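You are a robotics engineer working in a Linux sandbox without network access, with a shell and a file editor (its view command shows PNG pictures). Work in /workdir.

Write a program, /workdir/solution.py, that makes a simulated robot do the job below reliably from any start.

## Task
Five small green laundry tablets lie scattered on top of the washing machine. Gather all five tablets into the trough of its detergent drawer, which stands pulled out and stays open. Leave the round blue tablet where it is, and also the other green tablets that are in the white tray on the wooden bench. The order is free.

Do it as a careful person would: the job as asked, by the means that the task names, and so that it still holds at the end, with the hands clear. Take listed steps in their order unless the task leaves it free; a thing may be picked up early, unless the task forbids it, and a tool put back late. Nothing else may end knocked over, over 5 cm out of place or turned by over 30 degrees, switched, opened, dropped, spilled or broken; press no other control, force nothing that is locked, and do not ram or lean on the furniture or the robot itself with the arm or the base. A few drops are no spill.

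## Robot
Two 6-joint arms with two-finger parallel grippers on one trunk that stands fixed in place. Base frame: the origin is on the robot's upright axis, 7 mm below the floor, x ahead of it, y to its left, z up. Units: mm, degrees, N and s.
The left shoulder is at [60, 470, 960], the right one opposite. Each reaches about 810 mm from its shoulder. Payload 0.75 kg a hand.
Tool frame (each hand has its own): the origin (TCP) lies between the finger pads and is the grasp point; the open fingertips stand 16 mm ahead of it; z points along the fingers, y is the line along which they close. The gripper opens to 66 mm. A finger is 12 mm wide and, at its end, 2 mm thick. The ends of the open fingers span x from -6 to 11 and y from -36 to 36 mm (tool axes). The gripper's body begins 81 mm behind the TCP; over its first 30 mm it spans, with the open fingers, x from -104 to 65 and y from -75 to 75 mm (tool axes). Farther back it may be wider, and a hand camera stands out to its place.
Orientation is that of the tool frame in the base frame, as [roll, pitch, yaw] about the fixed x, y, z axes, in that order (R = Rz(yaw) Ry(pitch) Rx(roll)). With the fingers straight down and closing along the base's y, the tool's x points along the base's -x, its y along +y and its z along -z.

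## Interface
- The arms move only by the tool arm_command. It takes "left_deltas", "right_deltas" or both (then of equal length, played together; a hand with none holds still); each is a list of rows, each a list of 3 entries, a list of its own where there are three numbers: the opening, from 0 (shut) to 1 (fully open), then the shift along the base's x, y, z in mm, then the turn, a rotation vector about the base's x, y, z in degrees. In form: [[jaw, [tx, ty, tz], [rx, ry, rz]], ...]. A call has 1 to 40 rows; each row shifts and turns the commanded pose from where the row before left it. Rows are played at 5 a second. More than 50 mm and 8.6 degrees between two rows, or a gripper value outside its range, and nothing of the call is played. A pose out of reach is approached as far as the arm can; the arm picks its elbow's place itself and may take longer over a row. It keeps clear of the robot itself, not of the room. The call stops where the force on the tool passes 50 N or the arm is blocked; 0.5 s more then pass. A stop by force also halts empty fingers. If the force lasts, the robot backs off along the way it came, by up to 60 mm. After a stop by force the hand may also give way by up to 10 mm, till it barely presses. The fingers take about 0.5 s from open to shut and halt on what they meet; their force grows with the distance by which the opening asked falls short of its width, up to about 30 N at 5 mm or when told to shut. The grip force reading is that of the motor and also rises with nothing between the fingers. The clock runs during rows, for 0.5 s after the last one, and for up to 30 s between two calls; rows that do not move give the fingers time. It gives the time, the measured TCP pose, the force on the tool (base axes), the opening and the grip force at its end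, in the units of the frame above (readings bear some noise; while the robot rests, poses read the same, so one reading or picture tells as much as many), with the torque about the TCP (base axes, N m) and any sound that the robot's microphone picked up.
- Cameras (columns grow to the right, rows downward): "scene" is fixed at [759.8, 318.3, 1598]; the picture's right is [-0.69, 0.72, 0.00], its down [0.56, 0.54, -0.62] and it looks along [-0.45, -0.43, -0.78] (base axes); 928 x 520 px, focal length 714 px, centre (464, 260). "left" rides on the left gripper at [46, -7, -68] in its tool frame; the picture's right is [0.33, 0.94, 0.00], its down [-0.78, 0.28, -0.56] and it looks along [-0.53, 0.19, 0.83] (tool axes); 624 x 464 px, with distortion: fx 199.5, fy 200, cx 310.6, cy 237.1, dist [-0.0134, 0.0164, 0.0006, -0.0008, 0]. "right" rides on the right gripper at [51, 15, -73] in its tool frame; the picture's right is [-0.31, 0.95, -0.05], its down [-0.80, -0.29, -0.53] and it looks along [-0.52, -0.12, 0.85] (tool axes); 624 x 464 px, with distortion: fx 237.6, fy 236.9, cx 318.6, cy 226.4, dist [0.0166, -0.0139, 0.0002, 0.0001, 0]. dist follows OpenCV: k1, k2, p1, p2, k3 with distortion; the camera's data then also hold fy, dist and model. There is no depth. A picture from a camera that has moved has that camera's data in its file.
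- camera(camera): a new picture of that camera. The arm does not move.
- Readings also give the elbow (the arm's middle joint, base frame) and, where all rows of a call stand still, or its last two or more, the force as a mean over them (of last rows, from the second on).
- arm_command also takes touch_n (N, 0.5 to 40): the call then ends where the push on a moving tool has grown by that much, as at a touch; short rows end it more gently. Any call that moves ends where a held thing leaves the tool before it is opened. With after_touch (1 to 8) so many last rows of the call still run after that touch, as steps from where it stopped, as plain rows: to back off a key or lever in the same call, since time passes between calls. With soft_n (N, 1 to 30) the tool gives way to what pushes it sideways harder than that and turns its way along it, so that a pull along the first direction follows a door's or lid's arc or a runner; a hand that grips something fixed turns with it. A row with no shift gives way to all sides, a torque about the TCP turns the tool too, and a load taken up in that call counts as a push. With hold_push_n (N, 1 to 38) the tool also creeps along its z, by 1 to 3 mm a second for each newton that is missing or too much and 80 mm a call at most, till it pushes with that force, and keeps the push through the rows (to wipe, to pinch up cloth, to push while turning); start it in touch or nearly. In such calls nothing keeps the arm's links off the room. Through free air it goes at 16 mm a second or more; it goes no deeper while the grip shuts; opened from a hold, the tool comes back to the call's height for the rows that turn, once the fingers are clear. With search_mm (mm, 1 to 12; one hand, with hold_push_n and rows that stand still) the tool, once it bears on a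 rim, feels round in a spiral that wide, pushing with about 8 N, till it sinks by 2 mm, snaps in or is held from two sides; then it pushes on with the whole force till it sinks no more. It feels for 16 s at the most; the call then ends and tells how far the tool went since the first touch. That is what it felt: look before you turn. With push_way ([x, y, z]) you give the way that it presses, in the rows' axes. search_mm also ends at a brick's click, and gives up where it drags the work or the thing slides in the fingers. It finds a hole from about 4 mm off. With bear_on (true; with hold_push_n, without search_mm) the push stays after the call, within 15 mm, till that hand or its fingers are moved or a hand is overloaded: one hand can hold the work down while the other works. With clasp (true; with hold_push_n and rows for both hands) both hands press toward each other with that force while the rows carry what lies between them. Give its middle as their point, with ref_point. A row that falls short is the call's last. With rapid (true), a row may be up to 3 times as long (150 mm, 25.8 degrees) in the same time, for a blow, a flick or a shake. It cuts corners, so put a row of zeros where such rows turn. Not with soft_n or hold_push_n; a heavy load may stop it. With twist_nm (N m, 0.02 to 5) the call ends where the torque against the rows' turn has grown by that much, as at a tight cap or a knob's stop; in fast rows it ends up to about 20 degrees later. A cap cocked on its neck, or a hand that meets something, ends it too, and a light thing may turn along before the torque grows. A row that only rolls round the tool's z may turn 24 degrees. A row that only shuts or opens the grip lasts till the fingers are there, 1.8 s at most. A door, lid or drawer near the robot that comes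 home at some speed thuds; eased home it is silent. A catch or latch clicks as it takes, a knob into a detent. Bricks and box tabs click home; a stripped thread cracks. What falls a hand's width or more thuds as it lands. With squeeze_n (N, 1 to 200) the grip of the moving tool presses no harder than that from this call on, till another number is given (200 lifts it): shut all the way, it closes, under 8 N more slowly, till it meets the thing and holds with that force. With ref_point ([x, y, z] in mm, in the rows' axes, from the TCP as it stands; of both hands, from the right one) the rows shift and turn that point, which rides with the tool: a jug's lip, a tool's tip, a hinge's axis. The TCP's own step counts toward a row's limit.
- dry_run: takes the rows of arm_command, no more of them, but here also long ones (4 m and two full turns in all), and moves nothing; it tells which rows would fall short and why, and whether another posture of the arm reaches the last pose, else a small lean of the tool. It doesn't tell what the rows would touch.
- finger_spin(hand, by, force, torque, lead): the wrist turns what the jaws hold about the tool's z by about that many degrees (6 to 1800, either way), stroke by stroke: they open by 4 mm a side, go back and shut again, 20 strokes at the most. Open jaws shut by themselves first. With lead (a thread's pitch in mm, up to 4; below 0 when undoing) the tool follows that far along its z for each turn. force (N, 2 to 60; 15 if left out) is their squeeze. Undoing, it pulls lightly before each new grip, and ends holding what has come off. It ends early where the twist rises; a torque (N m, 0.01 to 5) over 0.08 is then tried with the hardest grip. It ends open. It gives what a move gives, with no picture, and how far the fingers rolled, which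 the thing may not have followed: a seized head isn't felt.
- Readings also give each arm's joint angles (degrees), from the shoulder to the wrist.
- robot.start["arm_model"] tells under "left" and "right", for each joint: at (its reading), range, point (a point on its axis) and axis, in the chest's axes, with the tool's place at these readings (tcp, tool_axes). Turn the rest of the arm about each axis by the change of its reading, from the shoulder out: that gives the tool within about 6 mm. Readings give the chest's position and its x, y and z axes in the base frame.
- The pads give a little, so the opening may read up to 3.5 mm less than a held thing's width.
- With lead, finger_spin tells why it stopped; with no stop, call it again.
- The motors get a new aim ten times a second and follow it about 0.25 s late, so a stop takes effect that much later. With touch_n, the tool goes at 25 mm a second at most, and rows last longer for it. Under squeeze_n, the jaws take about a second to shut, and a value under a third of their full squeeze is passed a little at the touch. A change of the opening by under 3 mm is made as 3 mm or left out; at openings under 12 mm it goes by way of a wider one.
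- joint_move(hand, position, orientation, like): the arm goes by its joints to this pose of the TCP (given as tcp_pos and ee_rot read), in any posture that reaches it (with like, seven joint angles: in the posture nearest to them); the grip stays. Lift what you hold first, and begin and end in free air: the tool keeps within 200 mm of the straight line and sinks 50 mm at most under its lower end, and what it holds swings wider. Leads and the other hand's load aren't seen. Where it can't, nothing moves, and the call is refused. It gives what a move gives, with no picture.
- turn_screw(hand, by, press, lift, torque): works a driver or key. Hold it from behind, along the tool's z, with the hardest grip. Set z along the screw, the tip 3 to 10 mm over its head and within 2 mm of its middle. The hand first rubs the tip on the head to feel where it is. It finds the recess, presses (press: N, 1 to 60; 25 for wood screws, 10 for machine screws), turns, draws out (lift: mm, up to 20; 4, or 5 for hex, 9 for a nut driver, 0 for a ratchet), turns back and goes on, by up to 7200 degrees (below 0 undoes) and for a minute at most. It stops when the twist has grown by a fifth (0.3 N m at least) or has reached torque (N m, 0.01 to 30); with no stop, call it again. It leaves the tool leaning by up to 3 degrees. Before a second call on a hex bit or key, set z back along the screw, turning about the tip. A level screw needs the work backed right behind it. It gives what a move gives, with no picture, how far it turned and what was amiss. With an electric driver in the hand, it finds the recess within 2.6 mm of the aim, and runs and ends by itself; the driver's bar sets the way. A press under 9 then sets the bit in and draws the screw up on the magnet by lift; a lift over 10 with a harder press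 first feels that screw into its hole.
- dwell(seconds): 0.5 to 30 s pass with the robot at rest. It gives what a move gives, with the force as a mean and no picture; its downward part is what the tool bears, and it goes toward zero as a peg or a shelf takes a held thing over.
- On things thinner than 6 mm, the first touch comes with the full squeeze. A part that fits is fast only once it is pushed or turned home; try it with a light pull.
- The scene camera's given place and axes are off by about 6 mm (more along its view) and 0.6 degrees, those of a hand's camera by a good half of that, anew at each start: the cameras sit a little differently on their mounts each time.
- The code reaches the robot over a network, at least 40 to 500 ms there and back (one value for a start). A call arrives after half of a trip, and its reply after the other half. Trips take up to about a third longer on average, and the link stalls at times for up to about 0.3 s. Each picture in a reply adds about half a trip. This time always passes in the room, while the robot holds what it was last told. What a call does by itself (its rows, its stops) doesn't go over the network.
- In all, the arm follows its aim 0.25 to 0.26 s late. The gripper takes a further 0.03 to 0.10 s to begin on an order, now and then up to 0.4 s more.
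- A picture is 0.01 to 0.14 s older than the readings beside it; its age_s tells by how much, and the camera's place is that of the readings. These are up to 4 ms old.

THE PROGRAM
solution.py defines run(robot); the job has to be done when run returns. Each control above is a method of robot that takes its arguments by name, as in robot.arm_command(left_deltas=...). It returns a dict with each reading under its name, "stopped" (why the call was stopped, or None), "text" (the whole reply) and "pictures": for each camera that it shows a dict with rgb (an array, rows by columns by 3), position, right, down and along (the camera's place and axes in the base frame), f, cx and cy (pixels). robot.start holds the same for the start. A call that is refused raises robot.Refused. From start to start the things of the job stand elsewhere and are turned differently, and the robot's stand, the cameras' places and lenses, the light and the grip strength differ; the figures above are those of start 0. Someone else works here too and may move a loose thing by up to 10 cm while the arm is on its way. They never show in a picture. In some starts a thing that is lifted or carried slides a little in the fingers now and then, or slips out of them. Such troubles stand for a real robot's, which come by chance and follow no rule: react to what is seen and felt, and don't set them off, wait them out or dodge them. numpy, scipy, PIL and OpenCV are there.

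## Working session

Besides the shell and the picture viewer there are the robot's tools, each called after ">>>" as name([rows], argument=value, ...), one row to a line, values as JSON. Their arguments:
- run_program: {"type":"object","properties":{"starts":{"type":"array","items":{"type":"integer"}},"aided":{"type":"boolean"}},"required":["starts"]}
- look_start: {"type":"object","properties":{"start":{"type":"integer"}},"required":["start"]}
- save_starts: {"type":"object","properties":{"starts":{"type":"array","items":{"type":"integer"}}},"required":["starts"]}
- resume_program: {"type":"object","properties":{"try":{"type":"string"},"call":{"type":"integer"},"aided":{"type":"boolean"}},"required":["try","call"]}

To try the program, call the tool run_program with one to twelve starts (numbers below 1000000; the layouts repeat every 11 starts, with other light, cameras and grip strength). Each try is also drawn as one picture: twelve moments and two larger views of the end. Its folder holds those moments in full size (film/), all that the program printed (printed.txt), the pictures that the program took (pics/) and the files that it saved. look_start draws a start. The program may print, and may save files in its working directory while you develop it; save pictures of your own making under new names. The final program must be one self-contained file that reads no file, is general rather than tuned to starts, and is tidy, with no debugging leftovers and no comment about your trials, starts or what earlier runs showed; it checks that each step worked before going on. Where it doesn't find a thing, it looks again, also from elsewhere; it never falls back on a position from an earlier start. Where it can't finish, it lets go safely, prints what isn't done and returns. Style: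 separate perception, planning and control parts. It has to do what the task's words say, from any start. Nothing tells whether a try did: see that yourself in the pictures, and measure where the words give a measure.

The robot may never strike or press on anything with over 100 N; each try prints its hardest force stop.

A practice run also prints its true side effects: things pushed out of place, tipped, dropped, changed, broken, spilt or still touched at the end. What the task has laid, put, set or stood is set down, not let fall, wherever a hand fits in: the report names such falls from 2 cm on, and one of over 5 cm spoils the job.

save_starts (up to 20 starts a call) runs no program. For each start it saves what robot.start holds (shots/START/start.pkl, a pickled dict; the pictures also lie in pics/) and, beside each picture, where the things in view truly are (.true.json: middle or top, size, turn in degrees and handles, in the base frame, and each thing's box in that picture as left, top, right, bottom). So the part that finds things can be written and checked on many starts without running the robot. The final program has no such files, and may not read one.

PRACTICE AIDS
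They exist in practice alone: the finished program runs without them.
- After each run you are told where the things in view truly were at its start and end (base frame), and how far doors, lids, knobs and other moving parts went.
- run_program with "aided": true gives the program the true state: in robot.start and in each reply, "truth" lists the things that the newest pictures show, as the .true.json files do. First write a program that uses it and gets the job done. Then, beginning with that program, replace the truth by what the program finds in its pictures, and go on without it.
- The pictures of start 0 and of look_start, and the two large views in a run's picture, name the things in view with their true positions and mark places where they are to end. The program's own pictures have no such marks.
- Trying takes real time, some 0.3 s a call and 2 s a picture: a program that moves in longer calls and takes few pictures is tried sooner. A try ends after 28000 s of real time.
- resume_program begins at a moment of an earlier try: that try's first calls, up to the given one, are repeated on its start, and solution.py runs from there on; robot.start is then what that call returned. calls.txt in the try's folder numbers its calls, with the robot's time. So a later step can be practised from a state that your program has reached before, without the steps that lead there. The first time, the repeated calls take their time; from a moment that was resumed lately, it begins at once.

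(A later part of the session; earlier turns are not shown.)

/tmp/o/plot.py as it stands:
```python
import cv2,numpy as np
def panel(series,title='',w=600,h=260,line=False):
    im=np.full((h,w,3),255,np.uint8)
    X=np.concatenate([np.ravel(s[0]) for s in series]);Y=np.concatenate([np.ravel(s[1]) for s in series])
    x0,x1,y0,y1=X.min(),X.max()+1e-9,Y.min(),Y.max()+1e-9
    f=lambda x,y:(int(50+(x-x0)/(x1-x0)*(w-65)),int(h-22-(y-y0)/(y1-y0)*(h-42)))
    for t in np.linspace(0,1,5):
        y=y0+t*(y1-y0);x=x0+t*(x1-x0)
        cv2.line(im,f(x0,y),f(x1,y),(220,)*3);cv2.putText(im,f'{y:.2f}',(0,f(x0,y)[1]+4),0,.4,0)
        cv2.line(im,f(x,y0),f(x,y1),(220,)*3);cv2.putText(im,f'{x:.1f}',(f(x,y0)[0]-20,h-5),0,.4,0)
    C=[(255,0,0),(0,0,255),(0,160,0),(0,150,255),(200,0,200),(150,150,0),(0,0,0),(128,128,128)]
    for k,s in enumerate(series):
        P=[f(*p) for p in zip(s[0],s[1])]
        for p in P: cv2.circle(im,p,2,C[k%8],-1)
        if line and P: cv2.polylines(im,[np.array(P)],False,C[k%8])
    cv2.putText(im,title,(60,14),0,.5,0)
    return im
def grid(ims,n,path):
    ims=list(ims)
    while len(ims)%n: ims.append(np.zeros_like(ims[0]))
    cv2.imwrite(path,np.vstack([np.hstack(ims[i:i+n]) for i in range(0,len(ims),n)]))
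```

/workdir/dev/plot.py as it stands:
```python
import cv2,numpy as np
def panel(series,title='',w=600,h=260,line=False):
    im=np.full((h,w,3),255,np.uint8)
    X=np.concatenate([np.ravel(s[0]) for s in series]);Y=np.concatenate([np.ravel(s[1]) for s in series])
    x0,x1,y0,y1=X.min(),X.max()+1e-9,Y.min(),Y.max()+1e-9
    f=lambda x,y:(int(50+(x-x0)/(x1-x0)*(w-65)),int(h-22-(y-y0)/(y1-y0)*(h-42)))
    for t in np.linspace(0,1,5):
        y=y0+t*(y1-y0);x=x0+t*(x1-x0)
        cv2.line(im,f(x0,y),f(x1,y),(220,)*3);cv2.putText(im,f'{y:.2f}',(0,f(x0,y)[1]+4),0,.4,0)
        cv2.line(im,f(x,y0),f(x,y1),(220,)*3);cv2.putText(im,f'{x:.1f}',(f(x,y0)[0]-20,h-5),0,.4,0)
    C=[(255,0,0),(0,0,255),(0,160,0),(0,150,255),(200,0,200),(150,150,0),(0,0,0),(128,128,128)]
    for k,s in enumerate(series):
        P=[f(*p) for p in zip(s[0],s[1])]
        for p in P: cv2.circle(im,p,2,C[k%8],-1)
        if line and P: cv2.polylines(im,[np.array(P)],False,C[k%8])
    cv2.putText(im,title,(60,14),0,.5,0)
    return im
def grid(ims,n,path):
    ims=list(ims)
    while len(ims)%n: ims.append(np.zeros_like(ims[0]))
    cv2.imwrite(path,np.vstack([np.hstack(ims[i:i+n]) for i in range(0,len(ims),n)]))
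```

```bash
cd /workdir && cat src/d_planning.py src/e_control.py
```

```text
# ======================================================================================
# Planning: hand poses in the machine's frame
# ======================================================================================

TIP_HEIGHT = 4.0            # of the fingertips over the surface while they grip
RELEASE_GAP = 9.0           # how much the fingers open to let go
AMPLE = 9.0                 # more clearance than this isn't worth anything
TWIST_LIMIT = 140.0
SPOT_PITCH = 45.0           # room for one tablet and the fingers beside it
REAR_CORNER = np.array([[(330, TOP_RIGHT - 100, 0), (TOP_DEPTH, -240, 500)]], float)     # a plant stands here


@dataclass
class Grasp:
    pose: np.ndarray
    opening: float
    width: float
    tilt: float
    merit: float


@dataclass
class Load:
    """A tablet between the fingers, with its foot in the tool's frame."""
    tablet: Thing
    width: float
    tilt: float

    @property
    def points(self):
        return apply(self.tablet.foot, lattice((-0.5, 0, 0.5), (-0.5, 0, 0.5), (0, 1)) * self.tablet.size)


def hand_points(opening, mount):
    """Points on the outside of the fingers, their rail, the housing and the camera, in the tool's frame."""
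    sections = np.array([(-73, -28, 28, 31), (-52, -28, 28, 28), (-40, -25, 27, 26), (0, -10, 14, 9), (TIP, -4, 10, 3)])
    parts = []
    for z in np.linspace(-73, TIP, 16):
        low, high, thickness = (np.interp(z, sections[:, 0], column) for column in sections.T[1:])
        parts.append(lattice(np.linspace(low, high, 3), np.array([-1, 1]) * (opening / 2 + thickness), [z]))
    parts.append(lattice((-23, 23), np.linspace(-77, 77, 15), (-73, -92)))
    parts.append(lattice((-112, -95, -78, -60), (-25, 0, 25), (-94, -120)))
    parts.append(apply(mount, 16 * unit(lattice(*[(-1, 0, 1)] * 3)) - (0, 0, 10)))
    return np.vstack(parts)


def clearance(world, points, level, ignore=None):
    """Least distance of each cloud of points from everything but the surface at this level."""
    boxes = machine_boxes(world.opening)
    gaps = [depth_or_gap(np.maximum(low - points, points - high))
            for low, high in (boxes[:-1] if level < RIM else REAR_CORNER)]
    middle = points.reshape(-1, 3).mean(axis=0)
    # Tablets that are in the trough already may be passed more closely.
    gaps += [thing.gap(points) + 4 * thing.in_drawer for thing in world.things
             if thing is not ignore and length(thing.centre - middle) < 400]
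    return np.min(gaps, axis=(0, -1))


def strain(world, chain, positions, axes):
    """Cost of an arm that is nearly stretched or a wrist that is far twisted; endless beyond the limits."""
    shoulder = apply(inverse(world.machine), chain.shoulder)
    slack = chain.span - length(positions + axes @ chain.wrist_in_tool - shoulder)
    away = positions - shoulder
    twist = np.abs(wrap(heading(axes[:, 1]) - 90 - np.degrees(np.arctan2(away[..., 1], away[..., 0]))))
    return np.where((slack < 12) | (twist > TWIST_LIMIT), np.inf, 0.25 * np.maximum(30 - slack, 0) + twist / 100)


def plan_grasp(world, chain, tablet, near=None):
    """The best way for this arm to take a tablet from above, or None. near favours a present pose."""
    best = None
    for quarter, skew, tilt, spare in itertools.product(range(4), range(-18, 19, 6), range(0, 51, 5), (28, 20, 12)):
        axes = tool_axes(heading(tablet.foot[:3, 0]) + 90 * quarter + skew, tilt)
        width, breadth = tablet.size[[1, 0] if quarter % 2 == 0 else [0, 1]]
        opening = min(JAW_SPAN, width + spare + breadth * abs(np.radians(skew)) / 2)
        position = tablet.foot[:3, 3] - axes @ (2.5, 0, TIP - 5) * (1, 1, 0)
        position[2] += max(TIP_HEIGHT, tablet.size[2] - 18) - (axes @ (9, 0, TIP))[2]
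        cost = (strain(world, chain, position, axes) + 0.1 * tilt + 0.012 * skew ** 2 + 0.2 * (28 - spare)
                + 0.12 * (width - TABLET[1]))
        if near is not None:
            cost += min(2.5, 0.05 * length(turn_vector(axes @ near[:3, :3].T)))
        if np.isinf(cost) or (best and AMPLE - cost <= best.merit):
            continue
        hand = hand_points(opening, world.mounts[chain.hand])
        points = position + hand @ axes.T
        gap = min(clearance(world, points, 0.0, tablet), points[hand[:, 2] < -40, 2].min() - 2, AMPLE)
        if gap > -3 and (best is None or gap - cost > best.merit):
            best = Grasp(frame(position, axes), opening, width, tilt, gap - cost)
    return best


def rate_spots(world, chain, load, spots, stances):
    """For each spot the best of the stances (azimuth, tilt, roll, gap below) to set a load down there."""
    stances = np.array(stances)
    costs = np.abs(stances - (0, load.tilt, 0, 0)) @ (0, 0.08, 0.14, 0.4) + 0.02 * np.abs(wrap(stances[:, 0], 90))
    body = np.vstack([hand_points(load.width + RELEASE_GAP, world.mounts[chain.hand]), load.points])
    merits, poses = np.full(len(spots), -20.0), [None] * len(spots)
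    for index in np.argsort(costs):
        *angles, lift = stances[index]
        axes = tool_axes(*angles)
        cloud = body @ axes.T
        positions = spots - (*(axes @ load.tablet.centre)[:2], cloud[:, 2].min() - lift)
        cost = costs[index] + strain(world, chain, positions, axes)
        hopeful = np.flatnonzero(AMPLE - cost > merits)
        if len(hopeful):
            gaps = np.minimum(clearance(world, positions[hopeful, None] + cloud, spots[0, 2]), AMPLE)
            for spot, merit in zip(hopeful, gaps + np.minimum(gaps - 4, 0) - cost[hopeful]):
                if merit > merits[spot]:
                    merits[spot], poses[spot] = merit, frame(positions[spot], axes)
    return merits, poses


def pack(spots):
    """Indices of spots that leave room for one another, those that crowd the rest least first."""
    clash = np.abs(spots[:, None] - spots[None]).max(axis=2) < SPOT_PITCH - 0.1
    free, chosen = np.ones(len(spots), bool), []
    while free.any():
        chosen.append(np.where(free, clash[:, free].sum(axis=1), np.inf).argmin())
        free &= ~clash[chosen[-1]]
    return chosen


def plan_deposit(world, chain, load, count):
    """A pose that sets the load down in the trough and leaves room for count tablets in all, or None."""
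    front = TROUGH_FRONT - world.opening
    spots = lattice(np.arange(front + 27, min(front + 120, 0), SPOT_PITCH / 6), np.linspace(-45, 45, 13), [FLOOR])
    stances = lattice(range(0, 360, 30), (-10, 0, 10, 20, 30), (-12, 0, 12), (0, 7))
    merits, poses = rate_spots(world, chain, load, spots, stances)
    for wanted in range(count, 0, -1):
        for least in np.arange(merits.max(), max(merits.max() - 5.1, -4), -0.5):
            good = np.flatnonzero(merits >= least)
            chosen = good[pack(spots[good])]
            if len(chosen) >= wanted:
                return poses[chosen[0]]
    # The floor is full: lay the tablet on the others.
    merits, poses = rate_spots(world, chain, load, spots + UP * (TABLET[2] + 1), stances[::2])
    return poses[merits.argmax()] if merits.max() > -6 else None


def plan_relay(world, chain, load, taker):
    """A pose that sets the load down on a free part of the top that the taker reaches well, or None."""
    spots = lattice(range(45, 260, 15), np.arange(TOP_RIGHT + 70, TOP_LEFT - 50, 15), [0])
    stances = lattice(range(0, 360, 15), sorted({load.tilt, 15, 25, 35, 45}), [0], [0])
    merits, poses = rate_spots(world, chain, load, spots, stances)
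    room = np.min([np.full(len(spots), 55.0)] + [thing.gap(spots) for thing in world.things], axis=0)
    distance = length((apply(world.machine, spots) - taker.shoulder)[:, :2])
    merits += 0.25 * room - 0.08 * np.maximum(distance - 550, 0)
    return max(zip(merits, poses), key=lambda pair: (pair[1] is not None, pair[0]))[1]


def plan_look(world, chain, place, twist):
    """A pose near a place, with the fingers as upright as the arm's reach allows."""
    position = apply(world.machine, place)
    for tilt in range(0, 36, 5):
        pose = frame(position, tool_axes(heading(position - chain.shoulder) + twist, tilt))
        if chain.slack(pose) > 35:
            break
    return inverse(world.machine) @ chain.within_reach(pose, 35.0)
# ======================================================================================
# Control
# ======================================================================================

SQUEEZE = 14.0


class Stopped(Exception):
    """A move ended early."""


class Arm:
    """Moves one arm along straight lines, making up for the sag and friction of its soft joints."""

    # A joint rests behind its command: by its sag, and by its play against the way it last went.
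    SAG = np.array([0.0, 0.2, 0.08, 1.5, 0.5, 0.0])              # degrees per N m
    PLAY = np.array([0.15, 0.56, 0.42, 0.15, 0.2, 0.2])          # degrees
    PLAY_GROWTH = np.array([0.0, 0.087, 0.0, 0.0, 0.0, 0.0])     # degrees per N m

    def __init__(self, robot, hand):
        self.robot, self.hand = robot, hand
        self.chain = Chain(robot.start, hand)
        self.jaw = JAW_SPAN
        self.trim = np.zeros((2, 6))    # what the lag lately differed by, going down and going up
        self.note(robot.start)
        self.stated_mount = inverse(self.reading) @ Picture(robot.start["pictures"][hand]).stated
        self.command = self.reading

    def note(self, reply):
        axes = Rotation.from_euler("xyz", reply[self.hand + "_ee_rot"], degrees=True).as_matrix()
        self.reading = frame(reply[self.hand + "_tcp_pos"], axes)
        self.joints = self.chain.solve(self.reading)
        self.width = reply[self.hand + "_gripper_width"]

    def picture(self):
        """A picture from the hand. Its camera's place also tells where the arm has come to rest."""
        picture = Picture(self.robot.camera(camera=self.hand)["pictures"][self.hand])
        self.reading = picture.stated @ inverse(self.stated_mount)
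        self.joints = self.chain.solve(self.reading)
        return picture

    def swing_to(self, pose):
        """Go by the joints through free air. This also makes the commanded pose known exactly."""
        angles = Rotation.from_matrix(pose[:3, :3]).as_euler("xyz", degrees=True)
        reply = self.robot.joint_move(hand=self.hand, position=pose[:3, 3].tolist(), orientation=angles.tolist())
        self.finish(reply, pose)

    def finish(self, reply, command):
        self.note(reply)
        self.command = command
        if reply["stopped"]:
            self.command = self.reading
            raise Stopped(reply["stopped"])

    def play(self, commands):
        """Send commanded poses, one a row, in as few calls as the limits allow."""
        steps = []
        for start, end in zip([self.command] + commands, commands):
            shift, vector = difference(end, start)
            count = int(max(length(shift) / 48, length(vector) / 8.4)) + 1
            row = [self.jaw / JAW_SPAN, (shift / count).tolist(), (vector / count).tolist()]
            steps += [(row, between(start, end, (k + 1) / count)) for k in range(count)]
        for first in range(0, len(steps), 40):
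            rows, poses = zip(*steps[first:first + 40])
            self.finish(self.robot.arm_command(**{self.hand + "_deltas": list(rows)}, squeeze_n=SQUEEZE), poses[-1])

    def set_jaw(self, opening):
        self.jaw = float(np.clip(opening, 0, JAW_SPAN))
        self.play([self.command] * 4)

    def lag(self, joints, ways):
        load = self.chain.load(joints)
        trim = self.trim[0] * (1 - ways) / 2 + self.trim[1] * (1 + ways) / 2
        return ways * (self.PLAY + self.PLAY_GROWTH * np.abs(load)) - self.SAG * load + trim

    def line(self, start, end, step):
        """Poses from start to end, easing in and out; the wrist never twists through its back."""
        twists = [self.chain.twist(pose) + heading(pose[:3, 3] - self.chain.shoulder) for pose in (start, end)]
        leans = [frame(pose[:3, 3], turn(-UP * twist) @ pose[:3, :3]) for pose, twist in zip((start, end), twists)]
        shift, lean = difference(leans[1], leans[0])
        count = int(max(length(shift) / step, np.hypot(length(lean), twists[1] - twists[0]) / 5.5)) + 2
        poses = []
        for moment in np.arange(1, count + 1) / count:
            share = moment - 0.08 * np.sin(2 * np.pi * moment)
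            pose = between(*leans, share)
            twist = twists[0] + share * (twists[1] - twists[0])
            poses.append(self.chain.within_reach(frame(pose[:3, 3], turn(UP * twist) @ pose[:3, :3])))
        return poses

    def move(self, goals, step):
        """Pass through poses, as the arm reads them. Gives the last joint goal and the ways the joints went."""
        path, commands = [self.joints], []
        for start, end in zip([self.reading] + goals, goals):
            path = path[-1:] + [self.chain.solve(pose) for pose in self.line(start, end, step)]
            ways = np.clip(np.diff(path, axis=0) / 0.03, -1, 1)
            ways = np.vstack([ways, ways[-1]])
            commands += [self.chain.pose(joints + self.lag(joints, way)) for joints, way in zip(path, ways)]
            commands.append(commands[-1])
        self.play(commands)
        return path[-1], ways[-1]

    def reach(self, goals, step, tolerance):
        """Move through poses, then correct until the hand rests within tolerance of the last."""
        self.trim *= 0.5 if length(difference(goals[-1], self.reading)[0]) > 80 else 0.9
        for _ in range(4):
            wanted, ways = self.move(goals, step)
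            miss = length(difference(self.chain.pose(wanted), self.reading)[0])
            log("   miss", self.hand, difference(self.reading, self.chain.pose(wanted))[0], np.round(10 * (self.joints - wanted)), ways)  # DEV
            if np.isfinite(tolerance):
                sides = np.array([ways < -0.9, ways > 0.9])
                self.trim = np.clip(self.trim + 0.8 * sides * (wanted - self.joints), -1.2, 1.2)
            if miss < tolerance:
                break
            goals = goals[-1:]
        return miss
```

```bash
cd /workdir && cat src/f_job.py; cat build.py; cat dev/hooks.py; cat dev/lib.py; ls runs dev
```

```text
# ======================================================================================
# The job
# ======================================================================================

HOVER = 45.0                # the hand looks at a tablet from this far over its grasp
CARRY = 36.0                # a carried tablet is this far over the top
STEEPEST_FOR_DRAWER = 35    # a tablet taken at more of a slant is first moved nearer


class GiveUp(Exception):
    """The job can't be finished."""


class Job:
    """The arm nearer to the drawer fills it; the other one hands over the tablets beyond its reach."""

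    def __init__(self, robot):
        self.robot = robot
        self.arms = [Arm(robot, hand) for hand in HANDS]
        self.world = self.filler = self.helper = None
        self.active = None      # the one arm that is away from its rest
        self.load = None
        self.surveyed = set()
        self.misses = []        # where attempts have failed

    # ---------------------------------------------------------------- moving

    def pose(self, arm):
        return self.world.hand_pose(arm.chain, arm.joints)

    def go(self, arm, *poses, step=24.0, tolerance=np.inf):
        return arm.reach([self.world.reading_for(arm.chain, pose) for pose in poses], step, tolerance)

    def rise(self, arm, height=65.0):
        pose = self.pose(arm)
        if pose[2, 3] < height - 10:
            self.go(arm, shifted(pose, UP * (height - pose[2, 3])), step=12.0)

    def rest(self, arm, aside=0.0):
        """Draw an arm back to its own side, high over the work."""
        shoulder = arm.chain.shoulder
        pose = frame(shoulder + (240, np.sign(shoulder[1]) * (aside - 50), 160), tool_axes(0))
        if arm is self.active:
            self.rise(arm)
            arm.reach([pose], 35.0, np.inf)
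            self.active = None
        arm.swing_to(pose)

    def use(self, arm):
        """Clear the way for an arm; the first time, let it find its bearings over the machine's front."""
        if self.active not in (None, arm):
            self.rest(self.active)
        self.active = arm
        if arm in self.surveyed:
            return
        side = np.clip(apply(inverse(self.world.machine), arm.chain.shoulder)[1], -220, 0)
        middle = -self.world.opening / 2
        if arm is self.filler:
            views = [((middle, 0, 170), 0), ((middle, 0, 90), 35), ((20, -40, 110), -25)]
        else:
            views = [((-50, side, 170), 0), ((-30, side + 50, 100), 25), ((30, side, 110), -30)]
        spare = [((x - 20, y - 30, z + 40), -twist - 15) for (x, y, z), twist in views]
        good = 0
        for place, twist in views + spare:
            good += self.look_from(arm, place, twist)
            if good == len(views):
                break
        if good < 2:
            raise GiveUp(f"the {arm.hand} hand's camera doesn't find the machine")
        self.surveyed.add(arm)

    # ---------------------------------------------------------------- looking

    def scene_picture(self):
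        return Picture(self.robot.camera(camera="scene")["pictures"]["scene"])

    def look(self, arm):
        picture = arm.picture()
        good = self.world.see_from_hand(picture, arm.chain, arm.joints) > 0
        show(self, arm.hand, good)  # DEV
        return good

    def look_from(self, arm, place, twist):
        arm.jaw = JAW_SPAN
        self.go(arm, plan_look(self.world, arm.chain, place, twist))
        return self.look(arm)

    def find_machine(self):
        mounts = {arm.hand: measure_mount(Picture(self.robot.start["pictures"][arm.hand]), arm.reading)
                  for arm in self.arms}
        for aside in (0.0, 150.0, -150.0):
            for arm in self.arms:
                self.rest(arm, aside)
                if mounts[arm.hand] is None:
                    picture = arm.picture()
                    mounts[arm.hand] = measure_mount(picture, arm.reading)
            picture = self.scene_picture()
            score, stand = search_machine(picture)[0]
            self.world = World(stand, mounts)
            if score > 38 and self.world.see_scene(picture) > 0.55:
                show(self, "scene", score)  # DEV
                trough = apply(self.world.machine, (-self.world.opening / 2, 0, FLOOR))
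                self.filler, self.helper = sorted(self.arms, key=lambda arm: length(arm.chain.shoulder - trough))
                return
        raise GiveUp("the washing machine's open drawer isn't to be seen")

    def find_again(self, tablet, within):
        """The tablet on the top that now lies nearest to where this one did."""
        near = [other for other in self.world.tablets(False) if length(other.centre - tablet.centre) < within]
        return min(near, key=lambda other: length(other.centre - tablet.centre), default=None)

    def search(self):
        """Look into the drawer and over the top, till a tablet turns up on it or all are in the drawer."""
        middle = -self.world.opening / 2
        views = [((middle - 20, 0, 80), twist) for twist in (0, 50, -50)]
        views += [((x, y, 140), twist) for y in (0, -170, -340) for x, twist in ((30, 25), (150, -25))]
        for place, twist in views:
            position = apply(self.world.machine, place)
            arm = self.filler if place[0] < 0 else min(self.arms, key=lambda a: length(a.chain.shoulder - position))
            self.use(arm)
            seen = self.look_from(arm, place, twist)
            if self.world.tablets(False) or (seen and len(self.world.tablets(True)) >= TABLET_COUNT):
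                return

    # ---------------------------------------------------------------- handling

    def holds(self, arm):
        if self.load and abs(arm.width - self.load.width + 1) > 6:
            log("LOST", arm.width, self.pose(arm)[:3, 3])  # DEV
            self.load = None
        return self.load is not None

    def pick(self, arm, tablet):
        """Take a tablet and lift it. Tells whether it is held."""
        arm.jaw, near = JAW_SPAN, None
        for _ in range(5):
            grasp = tablet and plan_grasp(self.world, arm.chain, tablet, near)
            if not grasp:
                return False
            hover = shifted(grasp.pose, UP * HOVER)
            if near is not None and np.all(length(np.array(difference(hover, near))) < (20, 15)):
                break
            self.go(arm, hover)
            if not self.look(arm):
                return False
            tablet, near = self.find_again(tablet, 45), self.pose(arm)
        else:
            return False
        log("grasp", arm.hand, grasp.pose, "m", grasp.merit, "w", grasp.width)  # DEV
        arm.jaw = grasp.opening
        self.go(arm, shifted(grasp.pose, UP * 22), step=8.0, tolerance=3.0)
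        self.go(arm, grasp.pose, step=6.0, tolerance=1.8)
        self.look(arm)
        hand, tablet = self.pose(arm), self.find_again(tablet, 7)
        if tablet is None:
            return False
        yaw = heading(tablet.foot[:3, 0])
        foot = inverse(hand) @ upright(*tablet.foot[:3, 3], yaw - wrap(yaw - heading(hand[:3, 1]), 90))
        log("  at", hand, "foot", foot[:3, 3])  # DEV
        foot[1, 3] = 0
        arm.set_jaw(0)
        log("  width", arm.width)  # DEV
        self.load = Load(replace(tablet, foot=foot), grasp.width, grasp.tilt)
        if not self.holds(arm):
            arm.set_jaw(grasp.opening)
            return False
        self.world.things.remove(tablet)
        self.go(arm, shifted(hand, UP * CARRY), step=10.0)
        snap(self, arm)  # DEV
        return self.holds(arm)

    def set_down(self, arm, pose, way):
        """Carry the load along a way to a pose, let go there and look at the result."""
        log("down", arm.hand, pose)  # DEV
        self.go(arm, *way, shifted(pose, UP * 30), step=16.0, tolerance=2.5)
        snap(self, arm)  # DEV
        if not self.holds(arm):
            return False
        self.go(arm, pose, step=6.0, tolerance=2.5)
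        log("  at", self.pose(arm))  # DEV
        foot = self.pose(arm) @ self.load.tablet.foot
        level = FLOOR if foot[2, 3] < RIM else 0.0
        self.world.things.append(replace(self.load.tablet, foot=upright(*foot[:2, 3], level, heading(foot[:3, 0])), blur=8))
        arm.set_jaw(self.load.width + RELEASE_GAP)
        self.load = None
        self.rise(arm)
        arm.set_jaw(JAW_SPAN)
        self.look(arm)
        return True

    def deposit(self, arm):
        pose = plan_deposit(self.world, arm.chain, self.load, max(1, TABLET_COUNT - len(self.world.tablets(True))))
        if pose is None:
            raise GiveUp("there is no room for the hand in the drawer")
        # The way leads over the top and then along the drawer, so a tablet that slips stays within reach.
        over = shifted(pose, UP * (CARRY - FLOOR))
        gate = frame((35, 0.5 * over[1, 3], over[2, 3]), over[:3, :3])
        return self.set_down(arm, pose, [gate, over])

    def relay(self, arm):
        pose = plan_relay(self.world, arm.chain, self.load, self.filler.chain)
        if pose is None:
            raise GiveUp("there is no free place on the top")
        return self.set_down(arm, pose, [shifted(pose, UP * CARRY)])

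    def advance(self, tablet):
        """Bring a tablet into the drawer or nearer to it. Tells whether that worked."""
        grasps = {arm: plan_grasp(self.world, arm.chain, tablet) for arm in (self.filler, self.helper)}
        easy = grasps[self.filler] and grasps[self.filler].tilt <= STEEPEST_FOR_DRAWER and grasps[self.filler].merit > 0
        arm = self.filler if easy else max(grasps, key=lambda a: grasps[a].merit if grasps[a] else -np.inf)
        self.use(arm)
        if not self.pick(arm, self.find_again(tablet, 45)):
            return False
        if arm is self.filler and self.load.tilt <= STEEPEST_FOR_DRAWER + 5:
            return self.deposit(arm)
        return self.relay(arm)

    def recover(self):
        """After a miss: lift the hand clear and see how things lie now."""
        arm = self.active
        self.rise(arm)
        arm.set_jaw(JAW_SPAN)
        self.look(arm)

    def work(self):
        self.find_machine()
        self.use(self.filler)
        for _ in range(8 * TABLET_COUNT):
            self.world.see_scene(self.scene_picture())
            show(self, "scene", 1)  # DEV
            if not self.world.tablets(False):
                self.search()
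            if not self.world.tablets(False):
                return
            tablet = min(self.world.tablets(False), key=lambda t: length(t.centre) + 200 * sum(
                length(t.centre - place) < 25 for place in self.misses))
            try:
                done = self.advance(tablet)
            except Stopped as stop:
                log("STOPPED", stop)  # DEV
                done = False
            if not done:
                log("MISS")  # DEV
                self.misses.append(tablet.centre)
                if len(self.misses) > 5:
                    raise GiveUp("too many misses")
                self.recover()


def run(robot):
    job = Job(robot)
    try:
        job.work()
    except GiveUp as reason:
        print("Not done:", reason)
    if job.active:
        job.rest(job.active)
    print(len(job.world.tablets(True)), "in the drawer")
import glob,sys
t='\n\n'.join(open(f).read() for f in sorted(glob.glob('/workdir/src/*.py')))
if 'final' in sys.argv: t=''.join(l for l in t.splitlines(True) if not l.rstrip().endswith('# DEV'))
else: t+=open('/workdir/dev/hooks.py').read()
compile(t,'s','exec');open('/workdir/solution.py','w').write(t);print(t.count('\n'),'lines')


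# DEV hooks
import pickle, time
_n=[0];_f=open('log.txt','w');_rec=[];_t0=time.time()
def _s(a):
    if isinstance(a,np.ndarray) and a.shape==(4,4):
        az=heading(a[:3,1])-90;R=turn(-UP*az)@a[:3,:3];return f"({a[0,3]:.0f},{a[1,3]:.0f},{a[2,3]:.1f} a{wrap(az):.0f} t{np.degrees(np.arcsin(R[0,2])):.0f} r{np.degrees(np.arcsin(R[2,1])):.0f})"
    if isinstance(a,np.ndarray): return '['+' '.join(f'{v:.1f}'.replace('.0','') for v in a.ravel())+']'
    return f'{a:.1f}' if isinstance(a,float) else str(a)
def log(*a):
    t=f'{_n[0]} '+' '.join(map(_s,a));_f.write(t+'\n');_f.flush()
    if str(a[0]).isupper(): print(t[:110])
def overlay(fit):
    p=fit.picture;v,o=fit.state();im=p.rgb[...,::-1].astype(np.uint8).copy();m=match_edges(p,v,o,4,fit.hidden);c=fit.closeness()
    for q,k in zip(m.pixels,c): cv2.circle(im,(int(q[0]+.5),int(q[1]+.5)),1,(0,160,0) if k>.4 else (0,0,255),-1)
    for t in fit.things:
        px=p.project(v,apply(t.body,BLUE_HULL if t.blue else TABLET_HULL))
        if np.isfinite(px).all(): cv2.polylines(im,[cv2.convexHull(np.int32(px+.5))],True,(0,0,255) if t.face else (255,0,255))
    return im
def show(job,cam,good):
    w=job.world;im=overlay(w.fit);cv2.putText(im,f'{_n[0]} {cam}',(5,25),0,.8,(0,255,255),2);cv2.imwrite(f'o{_n[0]:03d}.jpg',im)
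    log('look' if good else 'BADLOOK',cam,f'a{w.fit.agreement():.2f} z{length(w.fit.z):.1f} o{w.opening:.0f}',' '.join(f"{'B' if t.blue else 'D' if t.in_drawer else 'T'}{'f%d'%t.face if t.face else ''}({t.centre[0]:.0f},{t.centre[1]:.0f})" for t in sorted(w.things,key=lambda t:t.centre[0])))
def snap(job,arm):
    p=arm.picture();im=p.rgb[...,::-1].astype(np.uint8).copy()
    if job.load: cv2.polylines(im,[cv2.convexHull(np.int32(p.project(job.world.mounts[arm.hand],apply(job.load.tablet.body,TABLET_HULL))+.5))],True,(255,0,255))
    cv2.putText(im,f'{_n[0]} held',(5,25),0,.8,(0,255,255),2);cv2.imwrite(f'o{_n[0]:03d}.jpg',im);log('  snap',arm.width)
class _Spy:
    def __init__(s,r): s.r=r;s.start=r.start;s.Refused=r.Refused;s.F=0
    def __getattr__(s,k):
        def f(**a):
            r=getattr(s.r,k)(**a);_n[0]+=1;_rec.append((k,a,{x:y for x,y in r.items() if x!='pictures'}))
            s.F=max(s.F,*[length(np.array(r.get(h+'_wrist_force',[0]))) for h in HANDS])
            for l in r['text'].split('\n'):
                if 'sound' in l.lower() or 'heard' in l.lower(): log('SOUND',l)
            return r
        return f
_run=run
def run(robot):
    s=_Spy(robot)
    try: _run(s)
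    finally:
        pickle.dump((dict(robot.start),_rec),open('rec.pkl','wb'));log('END',f"F{s.F:.0f} real {time.time()-_t0:.0f}")
import glob,pickle,sys,time
for _f in sorted(glob.glob('/workdir/src/*.py')): exec(compile(open(_f).read(),_f,'exec'))
import tr
from plot import panel,grid
np.set_printoptions(precision=1,suppress=True,linewidth=200)
FR,CAMS=pickle.load(open('/workdir/dev/frames.pkl','rb'))
def true_machine(s):
    O,yaw,o=FR[s%11]; return upright(*O,yaw)@frame((-88,0,0)),o
_tt={}
def true_tabs(s):
    if s%11 not in _tt:
        M,_=true_machine(s)
        _tt[s%11]=[inverse(M)@upright(*t['centre'][:2],M[2,3],t['yaw']) for t in tr.tabs(s)]
    return _tt[s%11]
def dots(im,px,col,z=1,r=1):
    for p in np.reshape(px,(-1,2)):
        if np.isfinite(p).all() and abs(p).max()<5000: cv2.circle(im,(int((p[0]+.5)*z),int((p[1]+.5)*z)),r,col,-1)
def bgr(p,z=1): return cv2.resize(p.rgb[...,::-1].astype(np.uint8),None,fx=z,fy=z,interpolation=cv2.INTER_CUBIC)
def pose_of(r,h): return frame(r[h+'_tcp_pos'],Rotation.from_euler('xyz',r[h+'_ee_rot'],degrees=True).as_matrix())
def true_things(s):
    M,_=true_machine(s)
    return [Thing(t) for t in true_tabs(s)]+[Thing(inverse(M)@upright(*t['centre'][:2],M[2,3],0),blue=True) for t in tr.things(s)['cistern tablet'] if t['centre'][2]<M[2,3]+25]
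def grade(things,s):
    T=true_things(s);E=[];extra=[]
    for a in things:
        b=min([t for t in T if t.blue==a.blue],key=lambda t:length(t.centre-a.centre));d=length(b.centre-a.centre)
        if d>25 or a.face: extra.append((a.centre.round().astype(int).tolist(),a.face,int(a.blue),round(a.blur)))
        else: E.append((d,0 if a.blue else abs(wrap(heading(a.foot[:3,0])-heading(b.foot[:3,0]),180)),a.blur))
    return np.array(E).reshape(-1,3),extra
def overlay(fit,z=1):
    p=fit.picture;v,o=fit.state();im=bgr(p,z);m=match_edges(p,v,o,4,fit.hidden);c=fit.closeness()
    dots(im,m.pixels[c>.4],(0,160,0),z);dots(im,m.pixels[c<=.4],(0,0,255),z)
    for t in fit.things:
        px=p.project(v,apply(t.body,BLUE_HULL if t.blue else TABLET_HULL))
        if np.isfinite(px).all(): cv2.polylines(im,[cv2.convexHull(np.int32((px+.5)*z))],True,(0,0,255) if t.face else (255,0,255))
    return im
import json,os
def load_pic(f):
    d=json.load(open(f[:-4]+'.json'));d['rgb']=cv2.imread(f)[...,::-1];return d
def looks(run):
    "sequence of (n, cam, data) for the looks of a run"
    F=sorted(glob.glob(run+'/pics/*.png'))[3:];st,rec=pickle.load(open(run+'/rec.pkl','rb'))
    N=dict(zip([i+1 for i,r in enumerate(rec) if r[0]=='camera'],F))
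    seen=set()
    for l in open(run+'/log.txt'):
        w=l.split()
        if w[1] in('look','BADLOOK') and w[0] not in seen: seen.add(w[0]);yield int(w[0]),w[2],load_pic(N[int(w[0])])
def rundir(a): return sorted(glob.glob('/workdir/runs/*'+a))[-1]
dev:
band.py
c1.py
cal.pkl
carve.py
carve2.py
e1.py
fit1.pkl
fr.py
frames.pkl
h1.py
h2.py
h3.py
hooks.py
kin0.py
lib.py
m1.py
miss.npy
mk_frames.py
ov.py
p1.py
plot.py
ref.pkl
s1.py
s2.py
s3.py
s4.py
sweep.py
t1.py
t2.py
t3.py
t4.py
tr.py

runs:
002_start0
003_start0
003_start1
003_start4
006_start0
006_start14
006_start21
006_start8
007_start0
008_start0
009_start0
010_start2
010_start3
010_start5
010_start6
010_start7
010_start9
```

```bash
cd /workdir && sed -n 100,165p src/b_pictures.py; cat dev/s2.py dev/ov.py dev/h3.py dev/p1.py; cat dev/tr.py
```

```text
def machine_edges(spacing):
    """Each edge runs so that, seen from above, its brighter upper face lies on its left."""
    outer, wall = TROUGH_HALF + TROUGH_WALL, TROUGH_FRONT - TROUGH_WALL
    fixed = [((0.5, 98, -3), (0.5, -100, -3)), ((-0.5, 80, -15.5), (-0.5, -80, -15.5)),
             ((-FASCIA, -112, -6.5), (-FASCIA, TOP_RIGHT + 10, -6.5)),
             ((8, TOP_RIGHT, -1.7), (380, TOP_RIGHT, -1.7)), ((TOP_DEPTH, -280, -0.3), (TOP_DEPTH, 98, -0.3)),
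             ((TOP_DEPTH - 8, TOP_LEFT, -1.5), (8, TOP_LEFT, -1.5))]
    sliding = [((-FASCIA, 98, -6), (-FASCIA, -98, -6)), ((-1.5, -98, -6.5), (-1.5, 98, -6.5)),
               ((-14, -PANEL_HALF, -6), (-6, -PANEL_HALF, -6)), ((-6, PANEL_HALF, -6), (-14, PANEL_HALF, -6)),
               ((wall, 74, RIM), (wall, -74, RIM)), ((TROUGH_FRONT, -74, RIM), (TROUGH_FRONT, 74, RIM))]
    sliding += [((24, y, RIM), (190, y, RIM)) for y in (-outer, TROUGH_HALF)]
    sliding += [((190, y, RIM), (24, y, RIM)) for y in (outer, -TROUGH_HALF)]
    rows = []
    for line, (start, end) in enumerate(np.array(fixed + sliding, float)):
        count = max(1, round(length(end - start) / spacing))
        rows += [(start + (end - start) * (k + 0.5) / count, unit(end - start), line >= len(fixed), line)
                 for k in range(count)]
    return Edges(*map(np.array, zip(*rows)))


@dataclass
class EdgeMatches:
    """Model edges with the steps in the picture that might be theirs."""
    edges: Edges
    pixels: np.ndarray
    normals: np.ndarray
    offsets: np.ndarray
    weights: np.ndarray


def match_edges(picture, view, opening, reach, hidden):
    """Look along the normal of each visible model edge for steps in brightness."""
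    edges = FINE_EDGES
    points = edges.at(opening)
    pixels = picture.project(view, points)
    keep = (picture.holds(pixels, 8) & in_sight(view[:3, 3], points, opening)
            & ~(edges.slides & (points[:, 0] > -12)) & (picture.sample(hidden, pixels) < 0.1))
    edges, points, pixels = edges[keep], points[keep], pixels[keep]
    _, thin = np.unique(np.column_stack([edges.lines, pixels // 9]), axis=0, return_index=True)
    edges, points, pixels = edges[thin], points[thin], pixels[thin]
    normals = np.nan_to_num(unit(picture.project(view, points + edges.ways) - pixels))[:, ::-1] * (1, -1)
    offsets = np.arange(-reach - 4, reach + 4.1, 0.5)
    slope = np.gradient(picture.profiles(picture.grey, pixels, normals, offsets, 4), 0.5, axis=1)
    sharp = slope - 0.8 * ndimage.median_filter(slope, size=(1, 21), mode="nearest")
    strength = np.maximum(np.minimum(sharp, slope), -0.1 * sharp)
    before, here, after = strength[:, :-2], strength[:, 1:-1], strength[:, 2:]
    places = pixels[:, None] + offsets[1:-1, None] * normals[:, None]
    peak = ((here > before) & (here >= after) & (here > 0.008) & picture.holds(places, 6)
            & (picture.sample(hidden, places) < 0.1))
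    exact = offsets[1:-1] + 0.25 * (after - before) / np.maximum(2 * here - before - after, 1e-9) * peak
    nearby = np.maximum(ndimage.maximum_filter1d(here, 15, axis=1), 1e-9)
    weights = np.where(peak, here / (here + 0.02) * np.minimum(1, 2 * here / nearby) ** 2, 0)
    best = np.argsort(-weights, axis=1)[:, :5]
    return EdgeMatches(edges, pixels, normals, np.take_along_axis(exact, best, 1), np.take_along_axis(weights, best, 1))


FINE_EDGES = machine_edges(4.0)


class Colours:
    """Tablet green and tablet blue in a picture, judged against the machine's white."""

    def __init__(self, picture, view):
        tint = picture.log[..., 1:] - picture.log[..., :1]
        pixels = picture.project(view, lattice(range(10, 330, 5), np.arange(TOP_RIGHT + 40, TOP_LEFT - 10, 5), [0]))
from lib import *
from multiprocessing import Pool
import os
cv2.setNumThreads(1)
def one(s):
    p=Picture(tr.shot(s)['pictures']['scene']);M,o=true_machine(s)
    f=f'/tmp/st{s}.pkl'
    if not os.path.exists(f): pickle.dump(search_machine(p),open(f,'wb'))
    t=time.time();w=World(pickle.load(open(f,'rb'))[0][1],{});a=w.see_scene(p);E,extra=grade(w.things,s)
    if len(E)==6 and not extra and a: return ""
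    return f"{s} a{w.fit.agreement():.2f} z{length(w.fit.z):.1f} {(w.x[:5]-np.r_[M[:3,3],heading(M[:3,0]),o]).round().astype(int)} n{len(E)} {E.max(0,initial=0).round().astype(int)} {extra or ''}"
if __name__=='__main__':
    print('\n'.join(filter(None,Pool(2).map(one,eval(sys.argv[1])))))
import sys,glob,cv2
sys.path.insert(0,'/workdir/dev')
from plot import grid
ims=[]
for a in sys.argv[1:]:
    if '_' in a: d=sorted(glob.glob('/workdir/runs/*'+a))[-1];continue
    im=cv2.imread(f'{d}/o{int(a):03d}.jpg');ims.append(cv2.resize(im,(520,387),interpolation=cv2.INTER_AREA))
grid(ims,min(3,len(ims)),'/tmp/p.png')
from lib import *
from multiprocessing import Pool
import copy
cv2.setNumThreads(1)
REF=pickle.load(open('ref.pkl','rb'))
def one(s):
    st,log=pickle.load(open(f'../runs/006_start{s}/log.pkl','rb')); M,o=true_machine(s);out=[]
    mounts={h:measure_mount(Picture(st['pictures'][h]),pose_of(st,h)) for h in HANDS};ch={h:Chain(st,h) for h in HANDS}
    w0=World(pickle.load(open(f'/tmp/st{s}.pkl','rb'))[0][1],mounts);w0.see_scene(Picture(st['pictures']['scene']));w0.fit=None;t=time.time()
    for mode in ('single','chain'):
      w=copy.deepcopy(w0);out.append(f'\n{s} {mode}');A=[]
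      for k,(h,_,_,r) in enumerate(log):
        if h not in r['pictures'] or k>41: continue
        if mode=='single': w=copy.deepcopy(w0)
        q=ch[h].solve(pose_of(r,h));a=w.see_from_hand(Picture(r['pictures'][h]),ch[h],q);A.append(a)
        e=length((w.hand_pose(ch[h],q)-REF[s,k]@inverse(mounts[h]))[:3,3])
        out.append(f"{e:.0f}"+('X' if not a else '')+(f'o{w.opening-o:.0f}' if abs(w.opening-o)>4.5 else ''))
      out.append(str(np.percentile(A,(0,10,50)).round(2).tolist()))
    return ' '.join(out)
if __name__=='__main__':
    print(''.join(Pool(2).map(one,(0,8,14,21))))
from lib import *
from multiprocessing import Pool
def desc(P):
    az=heading(P[:3,1])-90;R=turn(-UP*az)@P[:3,:3];return f"({P[0,3]:.0f},{P[1,3]:.0f},{P[2,3]:.0f} a{wrap(az):.0f} t{np.degrees(np.arcsin(R[0,2])):.0f} r{np.degrees(np.arcsin(R[2,1])):.0f})"
def one(s):
    st=tr.shot(s);M,o=true_machine(s);ch={h:Chain(st,h) for h in HANDS};rng=np.random.default_rng(s)
    w=World((*M[:2,3],heading(M[:3,0]),o),{h:measure_mount(Picture(st['pictures'][h]),pose_of(st,h)) for h in HANDS});w.x[2]=M[2,3];w.things=true_things(s)
    main,other=sorted(HANDS,key=lambda h:length(ch[h].shoulder-apply(M,(-o/2,0,0))));out=f'{s} o{o:.0f} {main}';t0=time.time()
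    for k,t in enumerate(sorted(w.tablets(False),key=lambda t:length(t.centre))):
        G={h:plan_grasp(w,ch[h],t) for h in HANDS};out+='\n  '+' '.join(f'{h[0]}:t{g.tilt} m{g.merit:.0f} w{g.width:.0f}' for h,g in G.items() if g);w.things.remove(t);g=G[main]
        mk=lambda g,t:Load(replace(t,foot=inverse(g.pose)@t.foot),g.width,g.tilt)
        if not g or g.tilt>35:
            L=mk(G[other],t);P=plan_relay(w,ch[other],L,ch[main]);F=P@L.tablet.foot;t=Thing(upright(*F[:2,3],0,heading(F[:3,0])));g=plan_grasp(w,ch[main],t);out+=f' relay{desc(P)} t{g.tilt} m{g.merit:.0f} w{g.width:.0f}'
        L=mk(g,t);P=plan_deposit(w,ch[main],L,5-k)
        c=clearance(w,apply(P,np.vstack([hand_points(L.width+RELEASE_GAP,w.mounts[main]),L.points])),FLOOR)
        out+=f' -> {desc(P)} c{c:.0f}';F=P@L.tablet.body;w.things.append(Thing(upright(*(F[:2,3]+rng.normal(0,1.5,2)),FLOOR,heading(F[:3,0])+rng.normal(0,3))))
    return out+f' {time.time()-t0:.0f}s'
if __name__=='__main__': print('\n'.join(Pool(2).map(one,eval(sys.argv[1]))))
import json,pickle,numpy as np,cv2
def things(i):
    T={}
    import os
    for k in (i%11,i%11+11,i%11+22,i%11+33):
      for c in ['scene','left','right']:
        f=f'/workdir/shots/{k}/pics/000_{c}.true.json'
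        if not os.path.exists(f): continue
        for t in json.load(open(f))['things']:
            p=np.array(t.get('centre',t.get('top',[0,0,0])))
            L=T.setdefault(t['name'],[])
            if all(np.linalg.norm(p-np.array(o.get('centre',o.get('top',[0,0,0]))))>5 for o in L): L.append(t)
    return T
def frame(i):
    "goal when shut (z = top), yaw, opening"
    T=things(i); g=np.array(T['inside of the detergent drawer'][0]['top']); d=T['detergent drawer'][0]; o=d['now']
    yaw=T['inside of the detergent drawer'][0]['yaw']+90
    u=np.array([np.cos(np.radians(yaw)),np.sin(np.radians(yaw)),0])
    return g+u*o+[0,0,98.7],yaw,o
def tabs(i): return [t for t in things(i)['laundry tablet'] if t['centre'][2]<frame(i)[0][2]+25]
def shot(i): return pickle.load(open(f'/workdir/shots/{i}/start.pkl','rb'))
def proj(p,X):
    R=np.array([p['right'],p['down'],p['along']]); c=(X-p['position'])@R.T; x=c[...,0]/c[...,2]; y=c[...,1]/c[...,2]
    k=p.get('dist',np.zeros(5)); r=x*x+y*y; g=1+k[0]*r+k[1]*r*r
    return np.stack([(x*g+2*k[2]*x*y+k[3]*(r+2*x*x))*p['f']+p['cx'],(y*g+k[2]*(r+2*y*y)+2*k[3]*x*y)*p.get('fy',p['f'])+p['cy']],-1)
def Rz(a):
    a=np.radians(a);return np.array([[np.cos(a),-np.sin(a),0],[np.sin(a),np.cos(a),0],[0,0,1]])
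```

```bash
cd /workdir && ls runs/010_start7 | head -20; ls runs/010_start7/pics | head; grep -v miss runs/010_start7/log.txt | cut -c1-170 | head -70; ls shots/5 shots/5/pics
```

```text
calls.txt
film
film.png
log.txt
o003.jpg
o005.jpg
o007.jpg
o009.jpg
o010.jpg
o014.jpg
o016.jpg
o018.jpg
o020.jpg
o022.jpg
o023.jpg
o027.jpg
o031.jpg
o034.jpg
o037.jpg
o045.jpg
000_left.json
000_left.png
000_right.json
000_right.png
000_scene.json
000_scene.png
003_scene.json
003_scene.png
006_right.json
006_right.png
3 look scene a0.79 z2.0 o159 T(130,69) T(157,-251) T(160,-28) T(181,-324) B(195,-97) T(234,-219)
5 look right a0.54 z2.0 o161 T(136,68) T(157,-251) T(160,-28) T(181,-324) B(200,-108) T(234,-219)
7 look right a0.46 z2.4 o160 T(136,68) T(157,-251) T(160,-28) T(181,-324) B(200,-108) T(234,-219)
9 look right a0.57 z1.9 o159 T(138,68) T(163,-265) T(168,-34) T(181,-324) B(202,-110) T(234,-219)
10 look scene a0.77 z0.5 o159 T(130,69) T(160,-28) T(163,-265) T(180,-324) B(195,-97) T(234,-219)
14 look left a0.64 z2.1 o159 T(133,69) T(163,-265) T(163,-29) T(180,-324) B(195,-97) T(234,-219)
16 look left a0.63 z2.1 o159 T(133,69) T(161,-27) T(163,-265) T(180,-324) B(195,-97) T(234,-219)
18 look left a0.80 z1.0 o159 T(133,69) T(161,-27) T(163,-265) T(180,-324) B(194,-98) T(234,-219)
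20 BADLOOK left a0.34 z1.9 o159 T(133,69) T(161,-27) T(163,-265) T(180,-324) B(194,-98) T(234,-219)
20 MISS
22 BADLOOK left a0.34 z1.8 o159 T(133,69) T(161,-27) T(163,-265) T(180,-324) B(194,-98) T(234,-219)
23 look scene a0.77 z0.4 o159 T(131,69) T(157,-251) T(161,-27) T(181,-324) B(194,-98) T(234,-219)
27 look right a0.48 z4.9 o159 T(128,71) T(157,-251) T(160,-32) T(181,-324) B(193,-106) T(234,-219)
27 grasp right (158,-33,22.3 a40 t25 r0) m 6.4 w 28.0
31 look right a0.51 z3.2 o159 T(128,71) T(157,-251) T(159,-33) T(181,-324) B(191,-107) T(234,-219)
31   at (157,-33,21.2 a40 t25 r0) foot [7.4 -1.9 19.9]
32   width 27.4
34   snap 27.4
34 down right (-107,-35,-73.7 a-180 t20 r12)
37   snap 27.4
41   at (-105,-34,-66.9 a180 t20 r12)
45 look right a0.60 z5.0 o159 D(-100,-33) T(128,71) T(157,-251) T(181,-324) B(191,-107) T(234,-219)
46 look scene a0.78 z0.8 o159 D(-102,-29) T(130,69) T(157,-251) T(181,-324) B(191,-107) T(234,-219)
49 look right a0.68 z2.2 o158 D(-102,-29) T(130,69) T(161,-255) T(185,-328) B(191,-107) T(234,-219)
49 grasp right (163,-256,20.0 a-38 t0 r0) m 8.4 w 28.0
53 look right a0.64 z3.7 o158 D(-102,-29) T(130,69) T(161,-256) T(184,-328) B(191,-107) T(234,-219)
53   at (164,-257,20.2 a-38 t1 r-0) foot [4 -0.8 20.2]
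54   width 27.4
56   snap 27.4
56 down right (-109,22,-75.5 a-180 t10 r0)
59   snap 27.4
63   at (-108,25,-72.4 a180 t10 r-0)
67 look right a0.44 z2.1 o158 D(-106,28) D(-101,-34) T(130,69) T(184,-328) B(191,-107) T(234,-219)
68 look scene a0.78 z0.6 o158 D(-107,31) D(-102,-29) T(130,69) T(184,-328) B(191,-107) T(234,-219)
70 look right a0.69 z1.1 o158 D(-107,31) D(-102,-29) T(130,69) T(184,-328) B(195,-104) T(236,-224)
70 grasp right (234,-225,22.1 a28 t20 r0) m 5.9 w 36.0
74 look right a0.63 z1.5 o158 D(-107,31) D(-102,-29) T(130,69) T(184,-328) B(195,-104) T(235,-225)
74   at (234,-226,21.1 a28 t20 r-0) foot [6.4 0.7 20.1]
75   width 35.3
77   snap 35.3
77 down right (-68,23,-75.5 a0 t10 r0)
78 STOPPED stopped in row 9 (right hand): the held thing left the tool; the commanded pose is now the measured one
78 MISS
80 look right a0.73 z1.1 o158 D(-107,31) D(-102,-29) T(130,69) T(184,-328) B(195,-104) T(204,-183)
81 look scene a0.78 z0.7 o158 D(-107,31) D(-102,-28) T(130,69) T(184,-328) B(195,-104) T(204,-183)
83 look right a0.76 z0.9 o158 D(-107,31) D(-102,-28) T(130,69) T(184,-328) B(196,-104) T(204,-184)
83 grasp right (204,-184,21.8 a32 t15 r0) m 6.4 w 36.0
89 look right a0.71 z1.5 o158 D(-107,31) D(-102,-28) T(130,69) T(184,-328) B(196,-104) T(203,-184)
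89   at (204,-184,21.5 a32 t15 r-0) foot [5.8 0.4 20.7]
90   width 35.3
92   snap 35.3
92 down right (-68,23,-76.4 a0 t10 r0)
97   snap 35.1
101   at (-64,20,-72.0 a-0 t10 r-0)
105 look right a0.54 z2.1 o158 D(-107,31) D(-104,-30) D(-60,24) T(135,70) T(184,-328) B(196,-104)
106 look scene a0.78 z0.5 o158 D(-107,31) D(-102,-28) D(-59,24) T(130,69) T(184,-328) B(196,-104)
108 look right a0.79 z3.1 o158 D(-107,31) D(-102,-28) D(-59,24) T(129,70) T(184,-328) B(196,-104)
108 grasp right (126,67,22.3 a31 t35 r0) m 4.1 w 36.0
113 look right a0.69 z2.3 o158 D(-107,31) D(-102,-28) D(-59,24) T(128,70) T(184,-328) B(196,-104)
113   at (125,67,22.1 a31 t35 r-0) foot [8.9 0.7 20.7]
114   width 35.1
116   snap 35.1
116 down right (-42,-28,-75.3 a-30 t30 r0)
121   snap 35.1
125   at (-43,-33,-74.6 a-30 t31 r-1)
129 look right a0.59 z2.7 o158 D(-107,31) D(-102,-28) D(-59,24) D(-40,-35) T(184,-328) B(196,-104)
130 look scene a0.77 z0.5 o158 D(-107,31) D(-102,-28) D(-59,24) D(-39,-34) T(184,-328) B(196,-104)
132 look right a0.82 z1.1 o158 D(-107,31) D(-102,-28) D(-59,24) D(-39,-34) T(189,-323) B(196,-104)
132 grasp right (189,-325,20.0 a-70 t0 r0) m 8.1 w 28.0
141 look right a0.75 z1.5 o158 D(-107,31) D(-102,-28) D(-59,24) D(-39,-34) T(188,-323) B(196,-104)
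shots/5:
pics
start.pkl

shots/5/pics:
000_left.json
000_left.png
000_left.true.json
000_right.json
000_right.png
000_right.true.json
000_scene.json
000_scene.png
000_scene.true.json
```

View /workdir/start0/pics/000_scene.png

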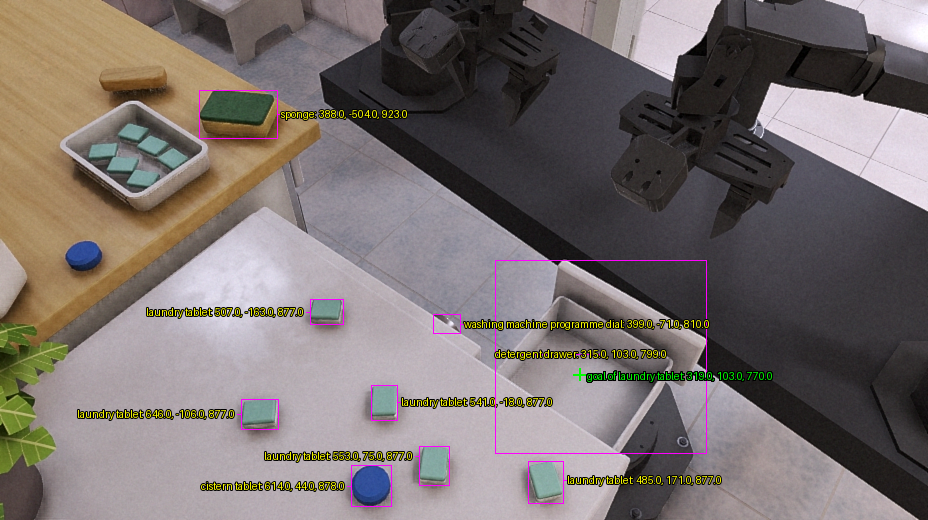

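```bash
cd /workdir && python dev/ov.py 010_start7 5 7 9 14 16 20
```

```text
(no output)
```

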